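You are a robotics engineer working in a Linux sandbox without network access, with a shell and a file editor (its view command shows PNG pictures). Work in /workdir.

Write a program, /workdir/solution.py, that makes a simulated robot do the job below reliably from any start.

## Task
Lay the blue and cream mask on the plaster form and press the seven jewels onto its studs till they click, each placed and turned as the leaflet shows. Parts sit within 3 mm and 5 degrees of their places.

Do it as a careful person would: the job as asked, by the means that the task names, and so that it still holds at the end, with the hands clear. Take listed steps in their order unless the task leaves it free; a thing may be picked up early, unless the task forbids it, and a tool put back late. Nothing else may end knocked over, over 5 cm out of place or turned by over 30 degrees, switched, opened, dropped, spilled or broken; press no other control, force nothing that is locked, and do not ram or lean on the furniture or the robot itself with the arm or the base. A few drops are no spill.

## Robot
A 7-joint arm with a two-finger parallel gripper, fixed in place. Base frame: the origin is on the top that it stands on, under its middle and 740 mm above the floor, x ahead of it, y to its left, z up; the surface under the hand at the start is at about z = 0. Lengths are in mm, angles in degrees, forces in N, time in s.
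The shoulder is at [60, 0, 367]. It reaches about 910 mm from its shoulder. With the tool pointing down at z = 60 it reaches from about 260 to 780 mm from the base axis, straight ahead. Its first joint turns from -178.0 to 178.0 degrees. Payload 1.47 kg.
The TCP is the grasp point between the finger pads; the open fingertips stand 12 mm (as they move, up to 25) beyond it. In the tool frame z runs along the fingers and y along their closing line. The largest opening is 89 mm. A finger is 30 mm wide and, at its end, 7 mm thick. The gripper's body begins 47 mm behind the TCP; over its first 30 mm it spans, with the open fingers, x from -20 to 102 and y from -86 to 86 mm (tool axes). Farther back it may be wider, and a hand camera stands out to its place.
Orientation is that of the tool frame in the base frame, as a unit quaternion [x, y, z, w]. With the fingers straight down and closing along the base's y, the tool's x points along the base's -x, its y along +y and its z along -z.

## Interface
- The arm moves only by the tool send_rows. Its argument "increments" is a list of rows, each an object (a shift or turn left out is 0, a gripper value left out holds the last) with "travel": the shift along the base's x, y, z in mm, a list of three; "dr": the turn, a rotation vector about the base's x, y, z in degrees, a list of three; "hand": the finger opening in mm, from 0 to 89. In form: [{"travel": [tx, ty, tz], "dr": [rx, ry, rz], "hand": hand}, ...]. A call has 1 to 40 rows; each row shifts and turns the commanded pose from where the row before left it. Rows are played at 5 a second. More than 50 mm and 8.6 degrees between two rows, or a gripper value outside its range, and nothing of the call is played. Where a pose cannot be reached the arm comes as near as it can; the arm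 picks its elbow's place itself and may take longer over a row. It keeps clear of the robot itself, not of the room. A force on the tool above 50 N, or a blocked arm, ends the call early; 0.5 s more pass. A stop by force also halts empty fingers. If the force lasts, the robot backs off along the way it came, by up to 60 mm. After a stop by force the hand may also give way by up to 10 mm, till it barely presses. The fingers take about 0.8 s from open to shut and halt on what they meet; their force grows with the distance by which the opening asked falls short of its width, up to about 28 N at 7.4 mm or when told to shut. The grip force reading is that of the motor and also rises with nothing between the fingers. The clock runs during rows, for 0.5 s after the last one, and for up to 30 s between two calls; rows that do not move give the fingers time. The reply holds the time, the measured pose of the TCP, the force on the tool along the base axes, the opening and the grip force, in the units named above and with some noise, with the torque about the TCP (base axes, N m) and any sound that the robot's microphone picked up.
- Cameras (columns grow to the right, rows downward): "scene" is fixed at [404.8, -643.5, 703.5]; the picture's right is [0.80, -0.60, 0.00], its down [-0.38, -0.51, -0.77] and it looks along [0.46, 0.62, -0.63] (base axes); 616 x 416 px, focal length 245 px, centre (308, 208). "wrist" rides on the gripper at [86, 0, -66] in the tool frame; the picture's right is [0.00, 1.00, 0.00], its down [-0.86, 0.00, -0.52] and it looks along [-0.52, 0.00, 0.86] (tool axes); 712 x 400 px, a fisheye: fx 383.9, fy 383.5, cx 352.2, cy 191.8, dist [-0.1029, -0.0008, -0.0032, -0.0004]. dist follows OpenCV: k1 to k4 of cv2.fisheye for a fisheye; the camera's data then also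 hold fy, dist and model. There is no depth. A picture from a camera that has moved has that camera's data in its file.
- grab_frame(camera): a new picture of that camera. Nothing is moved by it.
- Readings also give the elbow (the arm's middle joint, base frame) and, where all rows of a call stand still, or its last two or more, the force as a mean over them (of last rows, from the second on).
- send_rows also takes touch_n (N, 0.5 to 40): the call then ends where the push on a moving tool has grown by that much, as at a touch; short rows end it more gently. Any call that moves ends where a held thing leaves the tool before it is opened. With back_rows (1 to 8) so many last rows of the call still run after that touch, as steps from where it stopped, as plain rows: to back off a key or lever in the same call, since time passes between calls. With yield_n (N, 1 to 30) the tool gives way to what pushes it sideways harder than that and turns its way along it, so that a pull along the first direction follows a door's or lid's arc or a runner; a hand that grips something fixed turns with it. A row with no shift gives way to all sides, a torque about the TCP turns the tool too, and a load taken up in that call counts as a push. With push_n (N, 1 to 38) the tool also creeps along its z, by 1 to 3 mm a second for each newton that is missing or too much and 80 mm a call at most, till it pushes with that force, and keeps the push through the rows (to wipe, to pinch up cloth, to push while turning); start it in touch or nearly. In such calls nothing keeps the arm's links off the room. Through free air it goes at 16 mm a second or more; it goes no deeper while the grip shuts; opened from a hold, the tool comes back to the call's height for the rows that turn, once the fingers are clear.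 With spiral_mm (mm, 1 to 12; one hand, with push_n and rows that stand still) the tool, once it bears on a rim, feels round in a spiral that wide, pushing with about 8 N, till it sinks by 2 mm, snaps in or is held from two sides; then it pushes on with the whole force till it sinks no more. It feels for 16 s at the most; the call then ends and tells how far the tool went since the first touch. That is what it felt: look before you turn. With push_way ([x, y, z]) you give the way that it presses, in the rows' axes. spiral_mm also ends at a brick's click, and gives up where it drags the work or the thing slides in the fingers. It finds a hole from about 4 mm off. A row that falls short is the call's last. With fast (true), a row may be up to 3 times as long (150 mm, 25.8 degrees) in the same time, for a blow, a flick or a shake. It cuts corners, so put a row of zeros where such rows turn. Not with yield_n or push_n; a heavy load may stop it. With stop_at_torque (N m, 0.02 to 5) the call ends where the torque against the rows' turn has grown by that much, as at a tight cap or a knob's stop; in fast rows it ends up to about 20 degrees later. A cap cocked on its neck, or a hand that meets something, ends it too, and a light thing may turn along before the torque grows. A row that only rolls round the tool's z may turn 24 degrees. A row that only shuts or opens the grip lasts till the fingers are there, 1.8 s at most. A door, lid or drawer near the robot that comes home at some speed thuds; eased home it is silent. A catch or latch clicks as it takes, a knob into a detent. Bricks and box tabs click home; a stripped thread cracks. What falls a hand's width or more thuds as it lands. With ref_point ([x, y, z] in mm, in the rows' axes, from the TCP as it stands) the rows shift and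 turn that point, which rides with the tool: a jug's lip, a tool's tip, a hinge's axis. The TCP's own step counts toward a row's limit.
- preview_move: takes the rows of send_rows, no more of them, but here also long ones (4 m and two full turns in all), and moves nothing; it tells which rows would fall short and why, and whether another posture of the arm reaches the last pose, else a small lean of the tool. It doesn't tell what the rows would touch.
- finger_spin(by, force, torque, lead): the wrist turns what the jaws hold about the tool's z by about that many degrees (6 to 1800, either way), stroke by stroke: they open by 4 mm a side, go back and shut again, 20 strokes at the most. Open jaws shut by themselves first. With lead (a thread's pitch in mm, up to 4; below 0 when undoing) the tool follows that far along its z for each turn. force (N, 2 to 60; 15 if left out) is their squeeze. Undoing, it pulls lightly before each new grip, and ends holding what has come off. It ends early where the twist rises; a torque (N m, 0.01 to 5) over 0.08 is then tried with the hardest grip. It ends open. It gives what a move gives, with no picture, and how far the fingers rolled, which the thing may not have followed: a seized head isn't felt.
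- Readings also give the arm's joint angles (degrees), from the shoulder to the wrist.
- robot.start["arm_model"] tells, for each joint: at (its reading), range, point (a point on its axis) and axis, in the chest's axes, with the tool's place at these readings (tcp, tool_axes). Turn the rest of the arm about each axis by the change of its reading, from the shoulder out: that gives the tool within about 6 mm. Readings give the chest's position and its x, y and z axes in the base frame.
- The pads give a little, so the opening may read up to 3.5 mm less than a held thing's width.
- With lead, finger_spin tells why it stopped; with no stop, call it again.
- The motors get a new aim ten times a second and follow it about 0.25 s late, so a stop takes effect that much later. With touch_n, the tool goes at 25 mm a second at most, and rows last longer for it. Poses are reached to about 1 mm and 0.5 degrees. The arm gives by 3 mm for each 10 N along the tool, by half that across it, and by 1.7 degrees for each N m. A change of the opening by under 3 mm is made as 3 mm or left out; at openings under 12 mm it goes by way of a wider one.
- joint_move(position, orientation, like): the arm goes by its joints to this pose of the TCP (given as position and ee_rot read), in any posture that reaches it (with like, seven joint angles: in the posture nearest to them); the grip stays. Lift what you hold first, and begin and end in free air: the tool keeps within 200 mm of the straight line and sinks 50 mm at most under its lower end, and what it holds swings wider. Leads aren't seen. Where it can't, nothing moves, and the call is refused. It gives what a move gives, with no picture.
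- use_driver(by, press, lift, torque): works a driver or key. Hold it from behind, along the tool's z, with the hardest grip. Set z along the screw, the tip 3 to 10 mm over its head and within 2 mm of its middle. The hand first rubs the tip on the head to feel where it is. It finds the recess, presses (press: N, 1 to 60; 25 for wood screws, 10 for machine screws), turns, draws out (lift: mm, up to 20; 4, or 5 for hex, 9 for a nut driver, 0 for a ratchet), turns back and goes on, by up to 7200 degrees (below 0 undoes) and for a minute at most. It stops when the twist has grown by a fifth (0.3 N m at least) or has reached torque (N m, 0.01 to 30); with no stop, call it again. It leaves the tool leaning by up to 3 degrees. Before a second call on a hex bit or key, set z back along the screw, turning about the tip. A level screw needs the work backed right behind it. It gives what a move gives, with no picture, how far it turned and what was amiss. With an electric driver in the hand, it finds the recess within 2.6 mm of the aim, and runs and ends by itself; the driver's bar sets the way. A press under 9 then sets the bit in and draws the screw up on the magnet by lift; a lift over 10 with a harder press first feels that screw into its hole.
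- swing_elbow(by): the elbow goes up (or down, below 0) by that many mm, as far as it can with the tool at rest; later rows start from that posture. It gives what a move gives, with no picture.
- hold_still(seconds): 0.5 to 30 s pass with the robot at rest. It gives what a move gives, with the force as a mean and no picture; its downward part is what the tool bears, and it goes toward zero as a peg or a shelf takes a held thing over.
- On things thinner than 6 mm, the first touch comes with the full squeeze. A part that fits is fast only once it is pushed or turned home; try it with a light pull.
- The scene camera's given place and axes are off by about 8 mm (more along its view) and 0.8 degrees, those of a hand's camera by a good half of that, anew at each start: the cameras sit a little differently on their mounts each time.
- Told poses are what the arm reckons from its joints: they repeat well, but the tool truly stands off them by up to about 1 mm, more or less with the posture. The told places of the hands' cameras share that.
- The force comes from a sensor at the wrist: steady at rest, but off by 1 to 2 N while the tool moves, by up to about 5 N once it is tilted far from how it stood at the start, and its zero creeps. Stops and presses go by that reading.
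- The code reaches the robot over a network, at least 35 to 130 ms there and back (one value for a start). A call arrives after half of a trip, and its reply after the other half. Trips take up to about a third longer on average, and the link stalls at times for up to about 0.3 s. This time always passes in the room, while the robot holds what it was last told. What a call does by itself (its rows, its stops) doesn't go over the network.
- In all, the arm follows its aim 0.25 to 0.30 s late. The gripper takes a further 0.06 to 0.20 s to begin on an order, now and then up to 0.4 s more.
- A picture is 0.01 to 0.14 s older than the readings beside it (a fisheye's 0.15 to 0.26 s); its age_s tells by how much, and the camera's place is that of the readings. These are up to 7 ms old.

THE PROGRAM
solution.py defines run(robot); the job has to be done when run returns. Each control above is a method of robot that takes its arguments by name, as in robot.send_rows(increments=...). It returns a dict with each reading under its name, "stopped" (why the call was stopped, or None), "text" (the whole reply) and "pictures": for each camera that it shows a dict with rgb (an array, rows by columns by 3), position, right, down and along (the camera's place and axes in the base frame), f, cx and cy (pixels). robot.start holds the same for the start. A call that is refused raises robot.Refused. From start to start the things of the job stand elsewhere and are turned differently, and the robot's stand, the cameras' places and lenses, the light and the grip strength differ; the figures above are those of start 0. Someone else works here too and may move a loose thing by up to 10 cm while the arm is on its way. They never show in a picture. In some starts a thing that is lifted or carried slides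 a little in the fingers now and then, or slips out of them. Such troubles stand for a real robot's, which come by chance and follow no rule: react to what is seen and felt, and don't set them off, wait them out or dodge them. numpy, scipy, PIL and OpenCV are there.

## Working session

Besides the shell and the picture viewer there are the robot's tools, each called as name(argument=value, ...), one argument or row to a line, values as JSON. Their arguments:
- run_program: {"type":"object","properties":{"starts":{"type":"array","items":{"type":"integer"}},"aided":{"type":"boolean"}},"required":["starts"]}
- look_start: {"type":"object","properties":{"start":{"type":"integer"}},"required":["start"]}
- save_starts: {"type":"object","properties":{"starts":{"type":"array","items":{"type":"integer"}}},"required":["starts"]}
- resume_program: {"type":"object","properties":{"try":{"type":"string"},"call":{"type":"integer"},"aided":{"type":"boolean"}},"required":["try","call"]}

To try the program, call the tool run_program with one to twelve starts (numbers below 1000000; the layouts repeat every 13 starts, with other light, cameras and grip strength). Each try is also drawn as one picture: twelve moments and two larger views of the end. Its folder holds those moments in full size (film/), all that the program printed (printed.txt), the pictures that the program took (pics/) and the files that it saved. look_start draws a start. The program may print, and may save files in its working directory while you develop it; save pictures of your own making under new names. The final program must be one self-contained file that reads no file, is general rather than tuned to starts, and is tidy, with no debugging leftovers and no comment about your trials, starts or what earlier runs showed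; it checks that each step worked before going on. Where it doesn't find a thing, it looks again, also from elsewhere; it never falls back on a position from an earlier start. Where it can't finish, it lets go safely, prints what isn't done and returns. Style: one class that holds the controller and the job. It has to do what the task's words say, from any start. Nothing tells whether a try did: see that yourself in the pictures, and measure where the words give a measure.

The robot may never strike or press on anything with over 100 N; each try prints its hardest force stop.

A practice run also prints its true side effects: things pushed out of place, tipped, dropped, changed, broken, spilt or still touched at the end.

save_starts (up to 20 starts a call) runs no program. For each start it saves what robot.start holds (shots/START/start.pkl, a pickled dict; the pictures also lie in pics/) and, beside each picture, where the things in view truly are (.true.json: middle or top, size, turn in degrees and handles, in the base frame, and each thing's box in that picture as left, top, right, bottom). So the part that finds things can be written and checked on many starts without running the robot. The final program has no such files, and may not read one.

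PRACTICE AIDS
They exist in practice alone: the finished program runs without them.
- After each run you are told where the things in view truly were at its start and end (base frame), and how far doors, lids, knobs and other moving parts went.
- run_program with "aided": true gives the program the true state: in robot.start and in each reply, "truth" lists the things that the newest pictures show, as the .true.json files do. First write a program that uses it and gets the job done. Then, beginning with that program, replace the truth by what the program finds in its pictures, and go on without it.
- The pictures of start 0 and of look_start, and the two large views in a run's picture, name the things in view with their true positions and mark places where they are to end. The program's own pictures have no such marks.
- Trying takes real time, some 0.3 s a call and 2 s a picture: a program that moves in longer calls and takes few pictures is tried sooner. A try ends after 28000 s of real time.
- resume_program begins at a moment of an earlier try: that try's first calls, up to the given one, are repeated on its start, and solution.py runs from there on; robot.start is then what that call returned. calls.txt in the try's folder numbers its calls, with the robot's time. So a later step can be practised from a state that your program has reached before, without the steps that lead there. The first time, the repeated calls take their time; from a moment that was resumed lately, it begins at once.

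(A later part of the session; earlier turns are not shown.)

```bash
cd /workdir && ls && cat dev/mk.sh && wc -l src/p*.py && cat src/p0*.py
```

```text
dev
pics
runs
shots
solution.py
src
src_018
start0
#!/bin/bash
# usage: mk.sh script [layout]
cd /workdir
cat src/p*.py dev/tools.py > solution.py
if [ -n "$2" ]; then python3 -c "
import json
print('\nTRUTH =',json.load(open('dev/truth.json'))['$2'])" >> solution.py; fi
cat dev/$1.py >> solution.py
python3 -c "import ast;ast.parse(open('solution.py').read())"
  387 src/p0_head.py
   16 src/p1_init.py
  231 src/p2_arm.py
  153 src/p3_camera.py
  200 src/p4_survey.py
  175 src/p5_jewels.py
  151 src/p6_mask.py
  267 src/p7_set.py
 1580 total
"""Lay the mask on the plaster form and press the seven jewels onto its studs.

Lengths are in mm, angles in degrees, forces in N. Poses are 4x4 matrices in the
base frame. The form's and the mask's frames have x along the arch, y toward the
brow and their origin under the middle. A jewel's frame has its origin in the
mouth of its socket and z toward the stone.
"""
from collections import namedtuple
from itertools import accumulate
from types import SimpleNamespace

import cv2
import numpy as np
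from scipy import ndimage
from scipy.interpolate import CubicSpline
from scipy.optimize import least_squares, minimize
from scipy.spatial.transform import Rotation

X, Y, Z = np.eye(3)

# The robot.
SHOULDER = np.array([60.0, 0.0, 0.0])
LENS = np.array([86.0, 0.0, -66.0])
SIGHT = np.array([-0.5173, 0.0, 0.8558])
STAND_PLATE = ((-135, -130, 62), (138, 208, 101))
STAND_POSTS = ((60, 0, 68, 420), (0, 0, 115, 65), (-115, 168, 45, 1200))
WIDE_OPEN = 89.0
OVERLOOK, HOVER, PACE = 470.0, 40.0, 35.0

# The board, the leaflet, the form and the mask.
BOARD_HALF = np.array([400.0, 130.0])
BOARD_TOP = 9.0
LEAFLET_HALF, LEAFLET_TOP, LEAFLET_LEAN = 210.0, 265.0, 27.0
ARCH_RADIUS = 150.0
FORM_HALF = np.array([95.0, 53.0])
FORM_TOP = 46.0
FORM_EYE, EYE_HALF, EYE_SLANT, EYE_HEIGHT, NOSE_HEIGHT = np.array([39.0, -6.3]), (21.0, 10.0), 10.0, 8.0, 9.0
MASK_HALF, MASK_TOP, MASK_END = (95.0, 47.0), 35.4, 92.3
MASK_SEAT = np.array([0.0, 1.6, 13.7])
CHEEK, CHEEK_FREE = (52.0, -7.0), 80.3
BOSS_RADIUS, STUD_RADIUS, STUD_HEIGHT = 6.3, 2.0, 4.7
BOSSES = np.array([[0, 23, 36.3], [39, 18, 33.35], [-39, 18, 33.35], [77, 15, 20.5],
                   [-77, 15, 20.5], [54, -32, 30.0], [-54, -32, 30.0]])
# Right-hand edges of the gold lines: x, y, the side the gold is on, the colour beside it.
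MASK_LINES = (
    ((2, 8, 15, 24, 40, 60, 76, 90), (41.5, 36.4, 32.4, 29.9, 28.8, 29.8, 32.6, 37.9), 1, "blue"),
    ((3, 10, 20, 32, 50, 70, 90), (-0.3, 4.7, 8.1, 9.5, 8.1, 3.4, -3.0), -1, "blue"),
    ((20, 30, 40, 52, 64, 75, 84, 90), (-34.4, -38.1, -42.6, -44.5, -41.6, -32.9, -20.9, -15.3), -1, "cream"),
    ((17, 24, 33, 43, 53, 61), (-7.4, -0.6, 3.8, 5.1, 3.2, -1.0), -1, "cream"),
    ((18, 26, 35, 45, 53, 61), (-15.7, -19.7, -21.2, -19.9, -16.1, -8.8), 1, "cream"))

# The jewels: rings (share of the outline, height) of the gold cup and of the stone.
CUP_RINGS = ((1.0, 0.0), (1.0, 7.8), (0.92, 8.1))
STONE_RINGS = ((0.92, 8.1), (0.83, 10.6), (0.66, 12.6), (0.45, 14.0))
JEWEL_HEIGHT, JEWEL_MIDDLE = 14.0, np.array([0.0, 0.0, 6.0])
CUP_MIDDLE, RIM_HEIGHT, RIM_INSET = 4.0, 8.0, 0.45
UPRIGHT, ROUGH = 12.0, 8.0
JEWEL_PLAY, STUD_PLAY = 12.0, 5.0
SWING, RIGHTS_ITSELF, OVER_EDGE = (-60.0, 38.0), 36.0, np.array([0.0, 0.0, 9.5])
PRESSES = (10, 19, 28, 38)
TOLERANCE = (3.0, 5.0)
SAME_AFTER = {"red": 360, "green": 180, "purple": 0, "orange": 90}
# The leaflet's steps: which jewel goes on which boss, with its axes along the mask's.
LEAFLET = (("red", 0), ("green", 1), ("green", 2), ("purple", 3), ("purple", 4),
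           ("orange", 5), ("orange", 6))

# How a thing is held: the opening before, its width, the opening asked, the readings that mean it is held.
Hold = namedtuple("Hold", "wide width shut least most")
CHEEK_HOLD, STUD_HOLD = Hold(WIDE_OPEN, 77.5, 73.5, 74.5, 81.0), Hold(16.0, 4.0, 0.0, 2.5, 14.0)

# How firmly a fit holds on to its guess: pixels for each mm of shift and degree of turn.
LOOSE = np.full(6, 0.01)
LEVEL = np.array([0.01, 0.01, 1.0, 1.0, 1.0, 0.01])
MOUNT_FIRM = np.array([0.1, 0.1, 0.05, 0.8, 0.8, 0.8])

# Each colour is a run of tints (log red/green, log blue/green), with the plaster as white.
BOARD_TINT = np.array([-0.11, 0.0, 0.03])
TINTS = {"board": ((-0.12, 0.04), (-0.1, -0.02)), "pale": ((0.0, 0.0), (0.02, -0.05)),
         "wood": ((0.08, -0.15), (0.2, -0.36)), "blue": ((-0.18, 0.32), (-0.7, 0.75)),
         "gold": ((0.16, -0.62), (0.3, -1.3)), "orange": ((0.44, -0.6), (0.52, -2.0)),
         "red": ((0.55, 0.0), (2.0, 1.0)), "green": ((-0.4, -0.3), (-2.0, -0.5)),
         "purple": ((0.24, 0.36), (1.0, 1.5))}


class Unfinished(Exception):
    """A step that cannot be done."""


def unit(v):
    v = np.asarray(v, float)
    return v / (np.linalg.norm(v, axis=-1, keepdims=True) + 1e-12)


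def turn(axis, degrees):
    """Rotation matrix, or a stack of them, about an axis."""
    return Rotation.from_rotvec(unit(axis) * np.radians(degrees)[..., None]).as_matrix()


def turn_vector(matrix):
    return np.degrees(Rotation.from_matrix(matrix).as_rotvec())


def frame(rotation=np.eye(3), origin=(0, 0, 0)):
    rotation, origin = np.asarray(rotation, float), np.asarray(origin, float)
    pose = np.zeros(np.broadcast_shapes(rotation.shape[:-2], origin.shape[:-1]) + (4, 4))
    pose[..., :3, :3], pose[..., :3, 3], pose[..., 3, 3] = rotation, origin, 1
    return pose


def inverse(pose):
    return np.linalg.inv(pose)


def place(pose, points):
    """Points of a frame (or of each of a stack of frames) in the frame above it."""
    points = np.asarray(points, float)
    if pose.ndim == 2 or points.ndim == 1:
        return (points @ np.swapaxes(pose[..., :3, :3], -1, -2)) + pose[..., :3, 3]
    return points @ np.swapaxes(pose[..., :3, :3], -1, -2) + pose[..., None, :3, 3]


def shifted(pose, shift):
    return frame(pose[..., :3, :3], pose[..., :3, 3] + shift)


def nudged(pose, step, pivot=(0, 0, 0)):
    """The pose after a shift and a turn (six numbers, base axes) about its point pivot."""
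    step = np.asarray(step, float)
    rotation = Rotation.from_rotvec(np.radians(step[..., 3:])).as_matrix() @ pose[:3, :3]
    return frame(rotation, place(pose, pivot) + step[..., :3] - rotation @ np.asarray(pivot, float))


def levelled(pose, height):
    """The pose set level at a height."""
    return frame(turn(Z, azimuth(pose[:3, 0])), [*pose[:2, 3], height])


def gap_between(a, b):
    """Distance and angle between two poses."""
    return (np.linalg.norm(a[:3, 3] - b[:3, 3]),
            np.linalg.norm(turn_vector(a[:3, :3] @ b[:3, :3].T)))


def azimuth(v):
    return np.degrees(np.arctan2(v[..., 1], v[..., 0]))


def tilt_of(pose):
    return np.degrees(np.arccos(np.clip(pose[..., 2, 2], -1, 1)))


def wrapped(degrees, period=360):
    return (degrees + period / 2) % period - period / 2


def hand_turn(heading, dip=0.0):
    """Fingers down with the camera toward heading; dip lowers the camera's side."""
    heading, dip = np.broadcast_arrays(np.asarray(heading, float), np.asarray(dip, float))
    return turn(Z, heading) @ np.diag([1.0, -1.0, -1.0]) @ turn(Y, -dip)


def lattice(*axes):
    return np.stack(np.meshgrid(*axes, indexing="ij"), -1).reshape(-1, len(axes)).astype(float)


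def box_distance(points, low, high):
    beyond = np.maximum(np.subtract(low, points), points - np.asarray(high))
    return np.linalg.norm(np.maximum(beyond, 0), axis=-1) + np.minimum(beyond.max(-1), 0)


def arch(x):
    return np.sqrt(ARCH_RADIUS ** 2 - np.minimum(np.square(x), 1e4)) - ARCH_RADIUS


def form_distance(points):
    """Distance from points of the form's frame to the form, its eyes and its nose."""
    x, y, z = np.abs(points[..., 0]), points[..., 1], points[..., 2]
    above = z - FORM_TOP - arch(x)
    u, v = np.moveaxis((np.stack([x, y], -1) - FORM_EYE) @ turn(Z, EYE_SLANT)[:2, :2], -1, 0)
    eyes = (np.abs(v) - EYE_HALF[1] * (1 - (u / EYE_HALF[0]) ** 2)) / np.hypot(1, u / EYE_HALF[0])
    return np.min([np.max([x - FORM_HALF[0], np.abs(y) - FORM_HALF[1], above], 0), np.maximum(eyes, above - EYE_HEIGHT),
                   np.max([x - 10, np.abs(y + 26) - 27, above - NOSE_HEIGHT], 0)], 0)


def mask_distance(points, jewels):
    """Distance from points of the mask's frame to the mask, its nose, its bosses and its jewels."""
    x, y, z = np.abs(points[..., 0]), points[..., 1], points[..., 2]
    above = z - MASK_TOP - arch(x)
    parts = [np.max([x - MASK_HALF[0], np.abs(y) - MASK_HALF[1], above], 0),
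             np.max([x - 12, np.abs(y + 18) - 18, above - NOSE_HEIGHT], 0)]
    for boss in BOSSES[BOSSES[:, 0] >= 0]:
        aside = np.hypot(x - boss[0], y - boss[1])
        parts += [np.maximum(aside - BOSS_RADIUS, z - boss[2]), np.maximum(aside - STUD_RADIUS, z - boss[2] - STUD_HEIGHT)]
    return np.min(parts + [jewel_distance(points - BOSSES[boss], kind) - 0.5 for boss, kind in jewels.items()], 0)


def jewel_distance(points, kind):
    """Distance from points of a jewel's frame to the prism round it."""
    ways = turn(Z, np.arange(0, 360, 22.5))[:, :2, 0].T
    aside = (points[..., :2] @ ways - (outline(kind) @ ways).max(0)).max(-1)
    return np.maximum(aside, np.abs(points[..., 2] - JEWEL_HEIGHT / 2) - JEWEL_HEIGHT / 2)


def fingertip(opening):
    """How far the fingertips stand beyond the TCP; they swing on 55 mm links."""
    return np.sqrt(55 ** 2 - (opening / 2 - 9) ** 2) - 30


def hand_shape(opening):
    """Points on the hand in the tool frame, and the room each of them needs."""
    half, tip, spread = opening / 2, fingertip(opening), 0.37 * (opening - 30)
    pads = lattice(np.linspace(-15, 15, 7), (half, half + 7), tip - np.array([0, 5, 10, 18, 28]))
    ribs = lattice((-9, 0, 9), (half + 11,), tip - np.array([16, 26]))
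    links = np.vstack([lattice((-15, 15), (y,), (z,)) for y, z in np.linspace(
        (half + 18, tip - 38), (62 + spread, -50 - spread), 4)])
    body = np.vstack([lattice((back, 0, front), np.linspace(-side, side, 5), (z,)) for z, back, front, side in (
        (-47, -22, 30, 50), (-80, -28, 33, 50), (-115, -33, 36, 48), (-155, -38, 38, 55),
        (-200, -38, 38, 38), (-250, -42, 42, 42))])
    fittings = np.vstack([lattice((-55,), (-17, 17), (-76, -98, -120)),
                          lattice((70, 86, 102), (-16, 16), (-58, -80, -100))])
    fingers = np.vstack([pads, ribs, links])
    room = np.r_[np.zeros(len(pads)), np.ones(len(ribs)), np.full(len(links), 3.0)]
    return (np.vstack([fingers, fingers * [1, -1, 1], body, fittings]),
            np.r_[room, room, np.full(len(body) + len(fittings), 6.0)])


def finer(ring, spacing):
    """A closed line with points put in between its corners."""
    return np.vstack([np.linspace(a, b, int(np.linalg.norm(b - a) / spacing + 0.5) or 1, endpoint=False)
                      for a, b in zip(ring, np.roll(ring, -1, 0))])


def outline(kind):
    """A jewel's outline from above, anticlockwise."""
    if kind == "orange":
        corner = np.array([[8, 5.5], [5.5, 8]])
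        return np.vstack([corner, corner[::-1] * [-1, 1], -corner, corner[::-1] * [1, -1]])
    if kind == "green":
        along = np.linspace(1, -1, 15)[:-1]
        side = np.c_[14 * along, 8.5 * (1 - along ** 2)]
        return np.vstack([side, -side])
    if kind == "red":
        start = np.arccos(10.5 / 19.5)
        angles = np.pi / 2 + np.linspace(start, 2 * np.pi - start, 19)
        return np.vstack([[0, 19.5], 10.5 * np.c_[np.cos(angles), np.sin(angles)]]) - [0, 1.4]
    angles = np.radians(np.arange(0, 360, 15))
    return 9.5 * np.c_[np.cos(angles), np.sin(angles)]


def pinches(kind):
    """For hand headings round a jewel: the width held, the middle of the contacts and their skew."""
    headings, edge = np.arange(0, 360, 7.5), outline(kind)
    along = edge @ turn(Z, headings)[:, :2, 1].T
    near, far = (weights.T @ edge / weights.sum(0)[:, None] for weights in (np.exp(4 * along), np.exp(-4 * along)))
    return headings, np.ptp(along, axis=0), (near + far) / 2, np.abs(wrapped(azimuth(near - far) - headings - 90))


def pinch_poses(rotations, contacts, widths, aside, depth):
    """Tool poses whose pads meet the contacts that far aside of their middle and behind their tips."""
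    on_pad = np.c_[aside, 0 * aside, fingertip(widths) - depth]
    return frame(rotations, contacts - np.einsum("nij,nj->ni", rotations, on_pad))


def cheek_grasps():
    """Grasps across the mask's cheeks in its own frame, the squarest first."""
    pitch, side, heading = lattice((0, -10, 10, -20, 20, -30, 30), (-1, 1), (0, 180)).T
    dip = np.degrees(np.arcsin(CHEEK[0] / ARCH_RADIUS)) * side * np.cos(np.radians(heading)) + pitch
    contacts = np.c_[side * CHEEK[0], 0 * side + CHEEK[1], 0 * side + MASK_TOP + arch(CHEEK[0])]
    return pinch_poses(hand_turn(heading, dip), contacts, 0 * side + CHEEK_HOLD.width, 0 * side, 7.0)


def stud_grasps():
    """Grasps of the mask's middle stud in its own frame."""
    return frame(hand_turn(np.arange(0, 360, 30)), BOSSES[0] + (1.0 + fingertip(STUD_HOLD.width)) * Z)


def jewel_hold(width):
    return Hold(width + JEWEL_PLAY, width, 0.0, width - 1.6, width + 2.5)


def jewel_corners(kind):
    edge = outline(kind)
    return np.vstack([np.c_[edge * share, np.full(len(edge), z)] for share, z in CUP_RINGS + STONE_RINGS[1:]])


def jewel_skin(kind, spacing):
    """Patches of a jewel's surface: their middles, their areas as vectors, and which are stone."""
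    edge = finer(outline(kind), spacing)
    profile = np.array([(0.3, 0.0), *CUP_RINGS, *STONE_RINGS[1:], (0.0, JEWEL_HEIGHT)])
    rings = np.vstack([np.linspace(a, b, int(np.hypot(*(b - a) * [9, 1]) / spacing) + 1, endpoint=False)
                       for a, b in zip(profile, profile[1:])] + [profile[-1]])
    net = np.array([np.c_[edge * share, np.full(len(edge), z)] for share, z in rings])
    onward = np.roll(net, -1, 1)
    middles = ((net + onward)[1:] + (net + onward)[:-1]).reshape(-1, 3) / 4
    areas = np.cross(onward[1:] - net[:-1], net[1:] - onward[:-1]).reshape(-1, 3) / 2
    return middles, areas, middles[:, 2] > CUP_RINGS[-1][1]


def sample(image, pixels):
    """An image's values between its pixels; 0 outside it."""
    pixels = np.asarray(pixels, np.float32)
    flat = pixels.reshape(-1, 2)
    flat = np.resize(flat, (len(flat) // 1000 + 1, 1000, 2))
    values = cv2.remap(image, flat, None, cv2.INTER_LINEAR).reshape(-1, *image.shape[2:])
    return values[:pixels.size // 2].reshape(pixels.shape[:-1] + image.shape[2:])


def floor_grid(pose, half, cell):
    """Rows and columns of points on the table, along a pose's axes."""
    x, y = np.meshgrid(*(np.arange(-reach, reach + 1, cell) for reach in half))
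    return place(levelled(pose, 0), np.stack([x, y, 0 * x], -1))


def best_spot(layers, floor, stencil, radius, yaws):
    """The level pose where a stencil fits the layers best, and its score in square mm."""
    across, down = floor[0, 1] - floor[0, 0], floor[1, 0] - floor[0, 0]
    cell = np.linalg.norm(across)
    steps = np.arange(-int(radius / cell), int(radius / cell) + 1)
    offsets = steps[None, :, None] * across + steps[:, None, None] * down
    best = (None, -np.inf)
    for yaw in yaws:
        x, y, _ = np.moveaxis(offsets @ turn(Z, yaw), -1, 0)
        score = sum(cv2.filter2D(layer, -1, np.float32(kernel), borderType=cv2.BORDER_CONSTANT)
                    for layer, kernel in zip(layers, stencil(x, y))) * cell ** 2
        if score.max() > best[1]:
            best = (frame(turn(Z, yaw), floor[np.unravel_index(score.argmax(), score.shape)]), score.max())
    return best


def colour_chart():
    """How much each tint from -2 to 2, in steps of 0.02, belongs to each colour."""
    steps = np.linspace(-2, 2, 201)
    tints, away = np.stack(np.meshgrid(steps, steps), -1), []
    for first, last in np.array(list(TINTS.values())):
        along = np.clip((tints - first) @ (last - first) / np.sum((last - first) ** 2), 0, 1)
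        away.append(np.linalg.norm(tints - first - along[..., None] * (last - first), axis=-1))
    share = np.exp(-np.array(away) / (0.015 + 0.04 * np.minimum(np.linalg.norm(tints, axis=-1), 0.7)))
    return dict(zip(TINTS, np.float32(share / share.sum(0))))


def silhouette(corners, eye, spacing):
    """Points along the outline of a convex body as seen from eye, and their ways onward."""
    sight = corners - eye
    ahead = unit(sight.mean(0))
    right = unit(np.cross(ahead, [0.3, 0.9, 0.1]))
    flat = np.c_[sight @ right, sight @ np.cross(ahead, right)] / (sight @ ahead)[:, None]
    ring = corners[cv2.convexHull(np.float32(1000 * flat), returnPoints=False)[:, 0]]
    sides = np.roll(ring, -1, 0) - ring
    ends = np.cumsum(np.linalg.norm(sides, axis=1))
    marks = np.arange(spacing / 2, ends[-1], spacing)
    side = np.searchsorted(ends, marks)
    return ring[side] + sides[side] - unit(sides[side]) * (ends[side] - marks)[:, None], sides[side]


def form_edges(eye):
    corners = lattice(np.linspace(-1, 1, 39) * FORM_HALF[0], (-FORM_HALF[1], FORM_HALF[1]), (0, 1))
    corners[:, 2] *= FORM_TOP + arch(corners[:, 0])
    return (*silhouette(corners, eye, 3.0), None)


def board_edges(eye):
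    corners = lattice(*(np.array([-half, half]) for half in BOARD_HALF), (BOARD_TOP,))
    return (*silhouette(corners, eye, 10.0), None)


def mask_corners():
    corners = lattice(np.linspace(-1, 1, 9) * MASK_HALF[0], (-MASK_HALF[1], 0, MASK_HALF[1]), (0,))
    return corners + (MASK_TOP - 4 + arch(corners[:, :1])) * Z


def mask_edges(eye):
    """The mask's gold edges that face the eye, each run with the gold on its left."""
    beside, runs = {"blue": (1.0, 0.0, -0.5), "cream": (0.2, 0.0, -1.0)}, []
    for xs, ys, side, colour in MASK_LINES:
        x, line = np.arange(xs[0], xs[-1] + 0.1, 2.0), CubicSpline(xs, ys)
        runs.append((np.c_[x, line(x), MASK_TOP + arch(x)], side * np.c_[x ** 0, line(x, 1), -x / ARCH_RADIUS], colour))
    y = np.arange(0, 27, 2.0)
    runs.append((np.c_[0 * y + MASK_END, y, 0 * y + MASK_TOP + arch(MASK_END)], np.outer(y ** 0, -Y), "blue"))
    runs += [(points * [-1, 1, 1], onward * [1, -1, -1], colour) for points, onward, colour in runs]
    runs = [(points[shown], onward[shown], colour) for points, onward, colour in runs
            for shown in [(unit(eye - points) * unit(points * [1, 0, 0] + ARCH_RADIUS * Z)).sum(1) > 0.3]]
    spokes = turn(Z, np.arange(0, 360, 15.0)) @ X
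    for boss in BOSSES:
        far = spokes[spokes @ unit((boss - eye) * [1, 1, 0]) > 0.1]
        runs.append((boss + BOSS_RADIUS * far, np.cross(Z, far), "blue" if boss[1] > 0 else "cream"))
    return (np.vstack([run[0] for run in runs]), np.vstack([run[1] for run in runs]),
            np.vstack([np.tile(beside[run[2]], (len(run[0]), 1)) for run in runs]))
```

```bash
cd /workdir && cat src/p1*.py src/p2*.py
```

```text
class MaskJeweller:
    """Finds the parts with the hand camera, lays the mask and sets the jewels."""

    def __init__(self, robot):
        self.robot = robot
        model, chest = robot.start["arm_model"], np.array(robot.start["chest position"], float)
        self.arm = SimpleNamespace(
            zero=np.array(model["at"], float), points=np.array(model["point"]) + chest, axes=unit(model["axis"]),
            ranges=np.array(model["range"]), tool=frame(np.transpose(model["tool_axes"]), np.array(model["tcp"]) + chest))
        self.board = self.leaflet = self.form = self.mask = self.load = None
        self.loose, self.set, self.misfits, self.laid = [], {}, {}, False
        self.mount, self.calibrated, self.white, self.overview = np.eye(4), False, None, []
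        self.chart, self.clicked, self.asked = colour_chart(), False, WIDE_OPEN
        self.note(robot.start)

    # ------------------------------------------------------------------ the arm's geometry

    def chain(self, joints):
        """Tool poses, joint points and joint axes for a stack of joint angles."""
        model = self.arm
        rotation, shift = np.tile(np.eye(3), (len(joints), 1, 1)), np.zeros((len(joints), 3))
        points, axes = [], []
        for angle, point, axis in zip((joints - model.zero).T, model.points, model.axes):
            points.append(rotation @ point + shift)
            axes.append(rotation @ axis)
            rotation = rotation @ turn(axis, angle)
            shift = points[-1] - rotation @ point
        return frame(rotation, shift) @ model.tool, np.stack(points, 1), np.stack(axes, 1)

    def correction(self, joints, poses, rest):
        """The least joint steps toward the poses, beside the steps in rest; and how far off the tool is."""
        tool, points, axes = self.chain(joints)
        miss = np.c_[(poses[:, :3, 3] - tool[:, :3, 3]) / 300,
                     np.radians(turn_vector(poses[:, :3, :3] @ np.swapaxes(tool[:, :3, :3], 1, 2)))]
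        slopes = np.concatenate([np.cross(axes, tool[:, None, :3, 3] - points) / 300, axes], 2)
        wanted = miss - np.einsum("nji,nj->ni", slopes, np.radians(rest))
        normal = np.swapaxes(slopes, 1, 2) @ slopes + 1e-3 * np.eye(6)
        step = rest + np.degrees(slopes @ np.linalg.solve(normal, wanted[..., None]))[..., 0]
        return step * np.minimum(1, 20 / (np.abs(step).max(1, keepdims=True) + 1e-9)), np.linalg.norm(miss, axis=1)

    def sweep(self, poses):
        """The joint angles that the arm, moving as little as it can, goes through along tool poses."""
        track = [self.joints[None]]
        for pose in poses:
            joints = track[-1]
            for _ in range(3):
                joints = joints + self.correction(joints, pose[None], 0 * joints)[0]
            track.append(joints)
        return np.vstack(track)

    def postures(self, poses):
        """Elbow-up joint angles for a stack of tool poses, and which of them can be taken."""
        joints = np.tile([0.0, 20, 0, 110, 0, 50, 0], (len(poses), 1))
        joints[:, 0] = azimuth(poses[:, :3, 3] - 250 * poses[:, :3, 2] - SHOULDER)
        across = np.einsum("nij,ni->nj", self.chain(joints)[0][:, :3, :3], poses[:, :3, 0])
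        joints[:, 6] = azimuth(across)
        for count in range(28):
            step, miss = self.correction(joints, poses, -joints * [0, 0, 0.4, 0, 0.15, 0, 0] * (count < 20))
            joints += step
            joints[:, :6] = np.clip(joints[:, :6], [-170, -100, -90, 22, -150, -80], [170, 110, 90, 176, 150, 150])
        joints[:, 6] = wrapped(joints[:, 6])
        return joints, (miss < 2e-3) & (np.abs(joints[:, 6]) < 163)

    # ------------------------------------------------------------------ room to move

    def distance(self, points, ignore=()):
        """Distance from points to the table and the known things on it."""
        reach = np.minimum(points[..., 2], box_distance(points, *STAND_PLATE) - 4)
        for x, y, radius, top in STAND_POSTS:
            aside = np.hypot(points[..., 0] - x, points[..., 1] - y) - radius
            reach = np.minimum(reach, np.maximum(aside, points[..., 2] - top))
        if self.board is not None:
            local = place(inverse(self.board), points)
            reach = np.minimum(reach, box_distance(local, (*-BOARD_HALF, -50), (*BOARD_HALF, BOARD_TOP)))
        if self.leaflet is None:
            reach = np.minimum(reach, points[..., 2] - LEAFLET_TOP)
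        else:
            x, y, z = np.moveaxis(place(inverse(self.leaflet.pose), points), -1, 0)
            lean = np.radians(LEAFLET_LEAN)
            front = z * np.sin(lean) - y * np.cos(lean)
            reach = np.minimum(reach, np.max([front, np.abs(x) - self.leaflet.half, z - LEAFLET_TOP - 10], 0) - 5)
        if self.form is not None:
            reach = np.minimum(reach, form_distance(place(inverse(self.form), points)))
        if self.mask is not None and "mask" not in ignore:
            reach = np.minimum(reach, mask_distance(place(inverse(self.mask), points), self.set))
        for jewel in self.loose:
            near = np.abs(points - jewel.pose[:3, 3]).max(-1) < 110
            if near.any() and not any(jewel is other for other in ignore):
                local = place(inverse(jewel.pose), points[near])
                reach[near] = np.minimum(reach[near], jewel_distance(local, jewel.kind or "red") - jewel.doubt)
        return reach

    def clearance(self, poses, opening, ignore=()):
        """Least spare room of the hand at each pose."""
        points, room = hand_shape(opening)
        return (self.distance(place(poses, points), ignore) - room).min(-1)

    def arm_clearance(self, joints):
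        """Least spare room of the forearm and the wrist in each posture."""
        _, pivots, axes = self.chain(joints)
        forearm = pivots[:, None, 5] - axes[:, None, 4] * np.array([0, 70, 140, 210, 280])[:, None]
        return self.distance(np.hstack([forearm, forearm[:, :3] + 55 * axes[:, None, 5]])).min(-1) - 58

    def workable(self, poses, opening, spare, ignore=()):
        """Which of the poses the arm can take with that much spare room."""
        joints, fine = self.postures(poses)
        return fine & (self.clearance(poses, opening, ignore) >= spare) & (self.arm_clearance(joints) >= 15)

    def room_to_reach(self, grasps, openings, spare, ignore=()):
        """Spare room of the hand on its way in to each grasp; -inf where there is too little or no reach."""
        room = np.full(len(grasps), np.inf)
        for back, opening in [(0, opening) for opening in openings] + [(back, max(openings)) for back in (12, 25)]:
            left = room >= spare
            room[left] = np.minimum(room[left], self.clearance(grasps[left] @ frame(origin=-back * Z), opening, ignore))
        for back in (-3, HOVER):
            left = np.flatnonzero(room >= spare)
            if len(left):
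                poses = grasps[left] @ frame(origin=-back * Z)
                room[left[~self.workable(poses, max(openings), spare + min(back, 4) - 1, ignore)]] = -np.inf
        return np.where(room >= spare, room, -np.inf)

    # ------------------------------------------------------------------ moving

    def note(self, reply):
        self.reply = reply
        self.tool = frame(Rotation.from_quat(reply["ee_rot"]).as_matrix(), reply["position"])
        self.joints = np.array(reply["joint angles"], float)
        self.opening = reply["gripper_width"]
        self.clicked |= any(word in str(reply.get("heard")) for word in ("snap", "click"))
        return reply

    def steps_through(self, poses, stride, swing=8.0):
        """Shifts and turns, none longer than a stride and a swing, from where the tool stands through the poses."""
        steps, last = [], self.tool
        for pose in poses:
            step = np.r_[pose[:3, 3] - last[:3, 3], turn_vector(pose[:3, :3] @ last[:3, :3].T)]
            count = int(np.ceil(max(np.linalg.norm(step[:3]) / stride, np.linalg.norm(step[3:]) / swing, 1e-9)))
            steps += [step / count] * count
            last = pose
        return steps

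    def rows_through(self, poses, stride, swing=8.0):
        return [{"travel": step[:3].tolist(), "dr": step[3:].tolist()} for step in self.steps_through(poses, stride, swing)]

    def play(self, rows, **options):
        """Send rows; false if they were stopped."""
        for first in range(0, len(rows), 40):
            if self.note(self.robot.send_rows(increments=rows[first:first + 40], **options))["stopped"]:
                return False
        return True

    def glide(self, pose, stride=20.0, **options):
        """Go straight to a pose; false if the move was stopped."""
        return self.play(self.rows_through([pose], stride), **options)

    def settle_at(self, pose):
        """Take out what is left of the way to a pose close by."""
        for _ in range(3):
            off, askew = gap_between(self.tool, pose)
            if off < 0.25 and askew < 0.25:
                break
            self.glide(pose, 5.0)

    def grip(self, opening):
        self.asked = float(opening)
        self.note(self.robot.send_rows(increments=[{"hand": self.asked}]))
        self.note(self.robot.hold_still(seconds=0.5))

    def open_wide(self):
        """Take the fingers out of the camera's way, where there is room for that."""
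        if self.opening < WIDE_OPEN - 3 and self.clearance(self.tool, WIDE_OPEN) > 3:
            self.grip(WIDE_OPEN)

    def route(self, goal, onward):
        """Tool poses along a way to the goal that is free for the hand, its load and the arm, or None."""
        ends = np.array([self.tool, goal])
        for height in (0, 110, 160, 220, 290, 350):
            raised = shifted(ends, np.maximum(height - ends[:, 2, 3], 0)[:, None] * Z)
            outward = (raised[:, :3, 3] - SHOULDER) * [1, 1, 0]
            span = np.linalg.norm(outward, axis=1, keepdims=True)
            if height > 200:
                raised = shifted(raised, unit(outward) * (np.clip(span, 300, 520) - span))
            (first, last), fine = self.postures(raised)
            if not fine[1]:
                continue
            if not fine[0]:
                first = self.joints
            probe = self.chain(np.linspace(first, last, 21))[0]
            steps = np.array([gap_between(a, b) for a, b in zip(probe, probe[1:])]).max(0) * 20
            path = self.chain(np.linspace(first, last, 2 + int(max(steps[0] / PACE, steps[1] / 7.8))))[0]
            ramps = [shifted(end, np.linspace(0, 1, 9)[:, None] * (top - end)[:3, 3]) for end, top in zip(ends, raised)]
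            at_ends, way = self.room_with_load(ends), [raised[0], *path[1:-1], raised[1], goal]
            if (all(self.room_with_load(ramp).min() >= min(here - 0.5, 4) for ramp, here in zip(ramps, at_ends))
                    and self.room_with_load(path).min() >= min(at_ends.min() - 0.5 if height == 0 else 12, 12)
                    and self.arm_follows(way + [shifted(goal, onward)])):
                return way
        return None

    def room_with_load(self, poses):
        spare = self.clearance(poses, self.opening)
        if self.load is not None:
            spare = np.minimum(spare, self.distance(place(poses, self.load)).min(-1))
        return spare

    def arm_follows(self, way):
        """Whether the arm, from its present posture, stays within its ranges and clear of things."""
        joints = self.sweep(list(accumulate(self.steps_through(way, PACE + 2, 8.4), nudged, initial=self.tool)))
        room = self.arm_clearance(joints)
        return (room.min() >= min(room[0] - 1, 8) and gap_between(self.chain(joints[-1:])[0][0], way[-1])[0] < 2
                and np.all((joints > self.arm.ranges[:, 0] + 1) & (joints < self.arm.ranges[:, 1] - 1)))

    def travel(self, goal, onward=0 * Z):
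        """Go by a free way to a pose from which that shift can follow; false if it was not reached."""
        for again in (False, True):
            if again or self.elbow_astray() > 130:
                self.straighten()
            way = self.route(goal, onward)
            if way is not None:
                if not self.play(self.rows_through(way, PACE + 2, 8.4)):
                    return False
                off, askew = gap_between(self.tool, goal)
                if off < 4 and askew < 2:
                    return True
        return False

    def elbow_astray(self):
        """How far the elbow stands from where the elbow-up posture would have it."""
        elbows = self.chain(np.array([self.joints, self.postures(self.tool[None])[0][0]]))[1][:, 3]
        return np.linalg.norm(elbows[0] - elbows[1])

    def straighten(self):
        """Bring the arm into its elbow-up posture, well above the table."""
        here = self.tool[:3, 3]
        outward = (here - SHOULDER) * [1, 1, 0]
        spot = SHOULDER + unit(outward) * np.clip(np.linalg.norm(outward), 330, 430) + max(here[2], 300) * Z
        self.play(self.rows_through([shifted(self.tool, max(200 - here[2], 0) * Z),
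                                     frame(self.tool[:3, :3], spot)], PACE))
        side = np.clip(wrapped(azimuth(self.tool[:3, 0]) - azimuth(outward)), -120, 120)
        pose = frame(hand_turn(azimuth(outward) + side), spot)
        try:
            self.note(self.robot.joint_move(
                position=spot.tolist(), orientation=Rotation.from_matrix(pose[:3, :3]).as_quat().tolist(),
                like=self.postures(pose[None])[0][0].tolist()))
        except self.robot.Refused:
            pass
```

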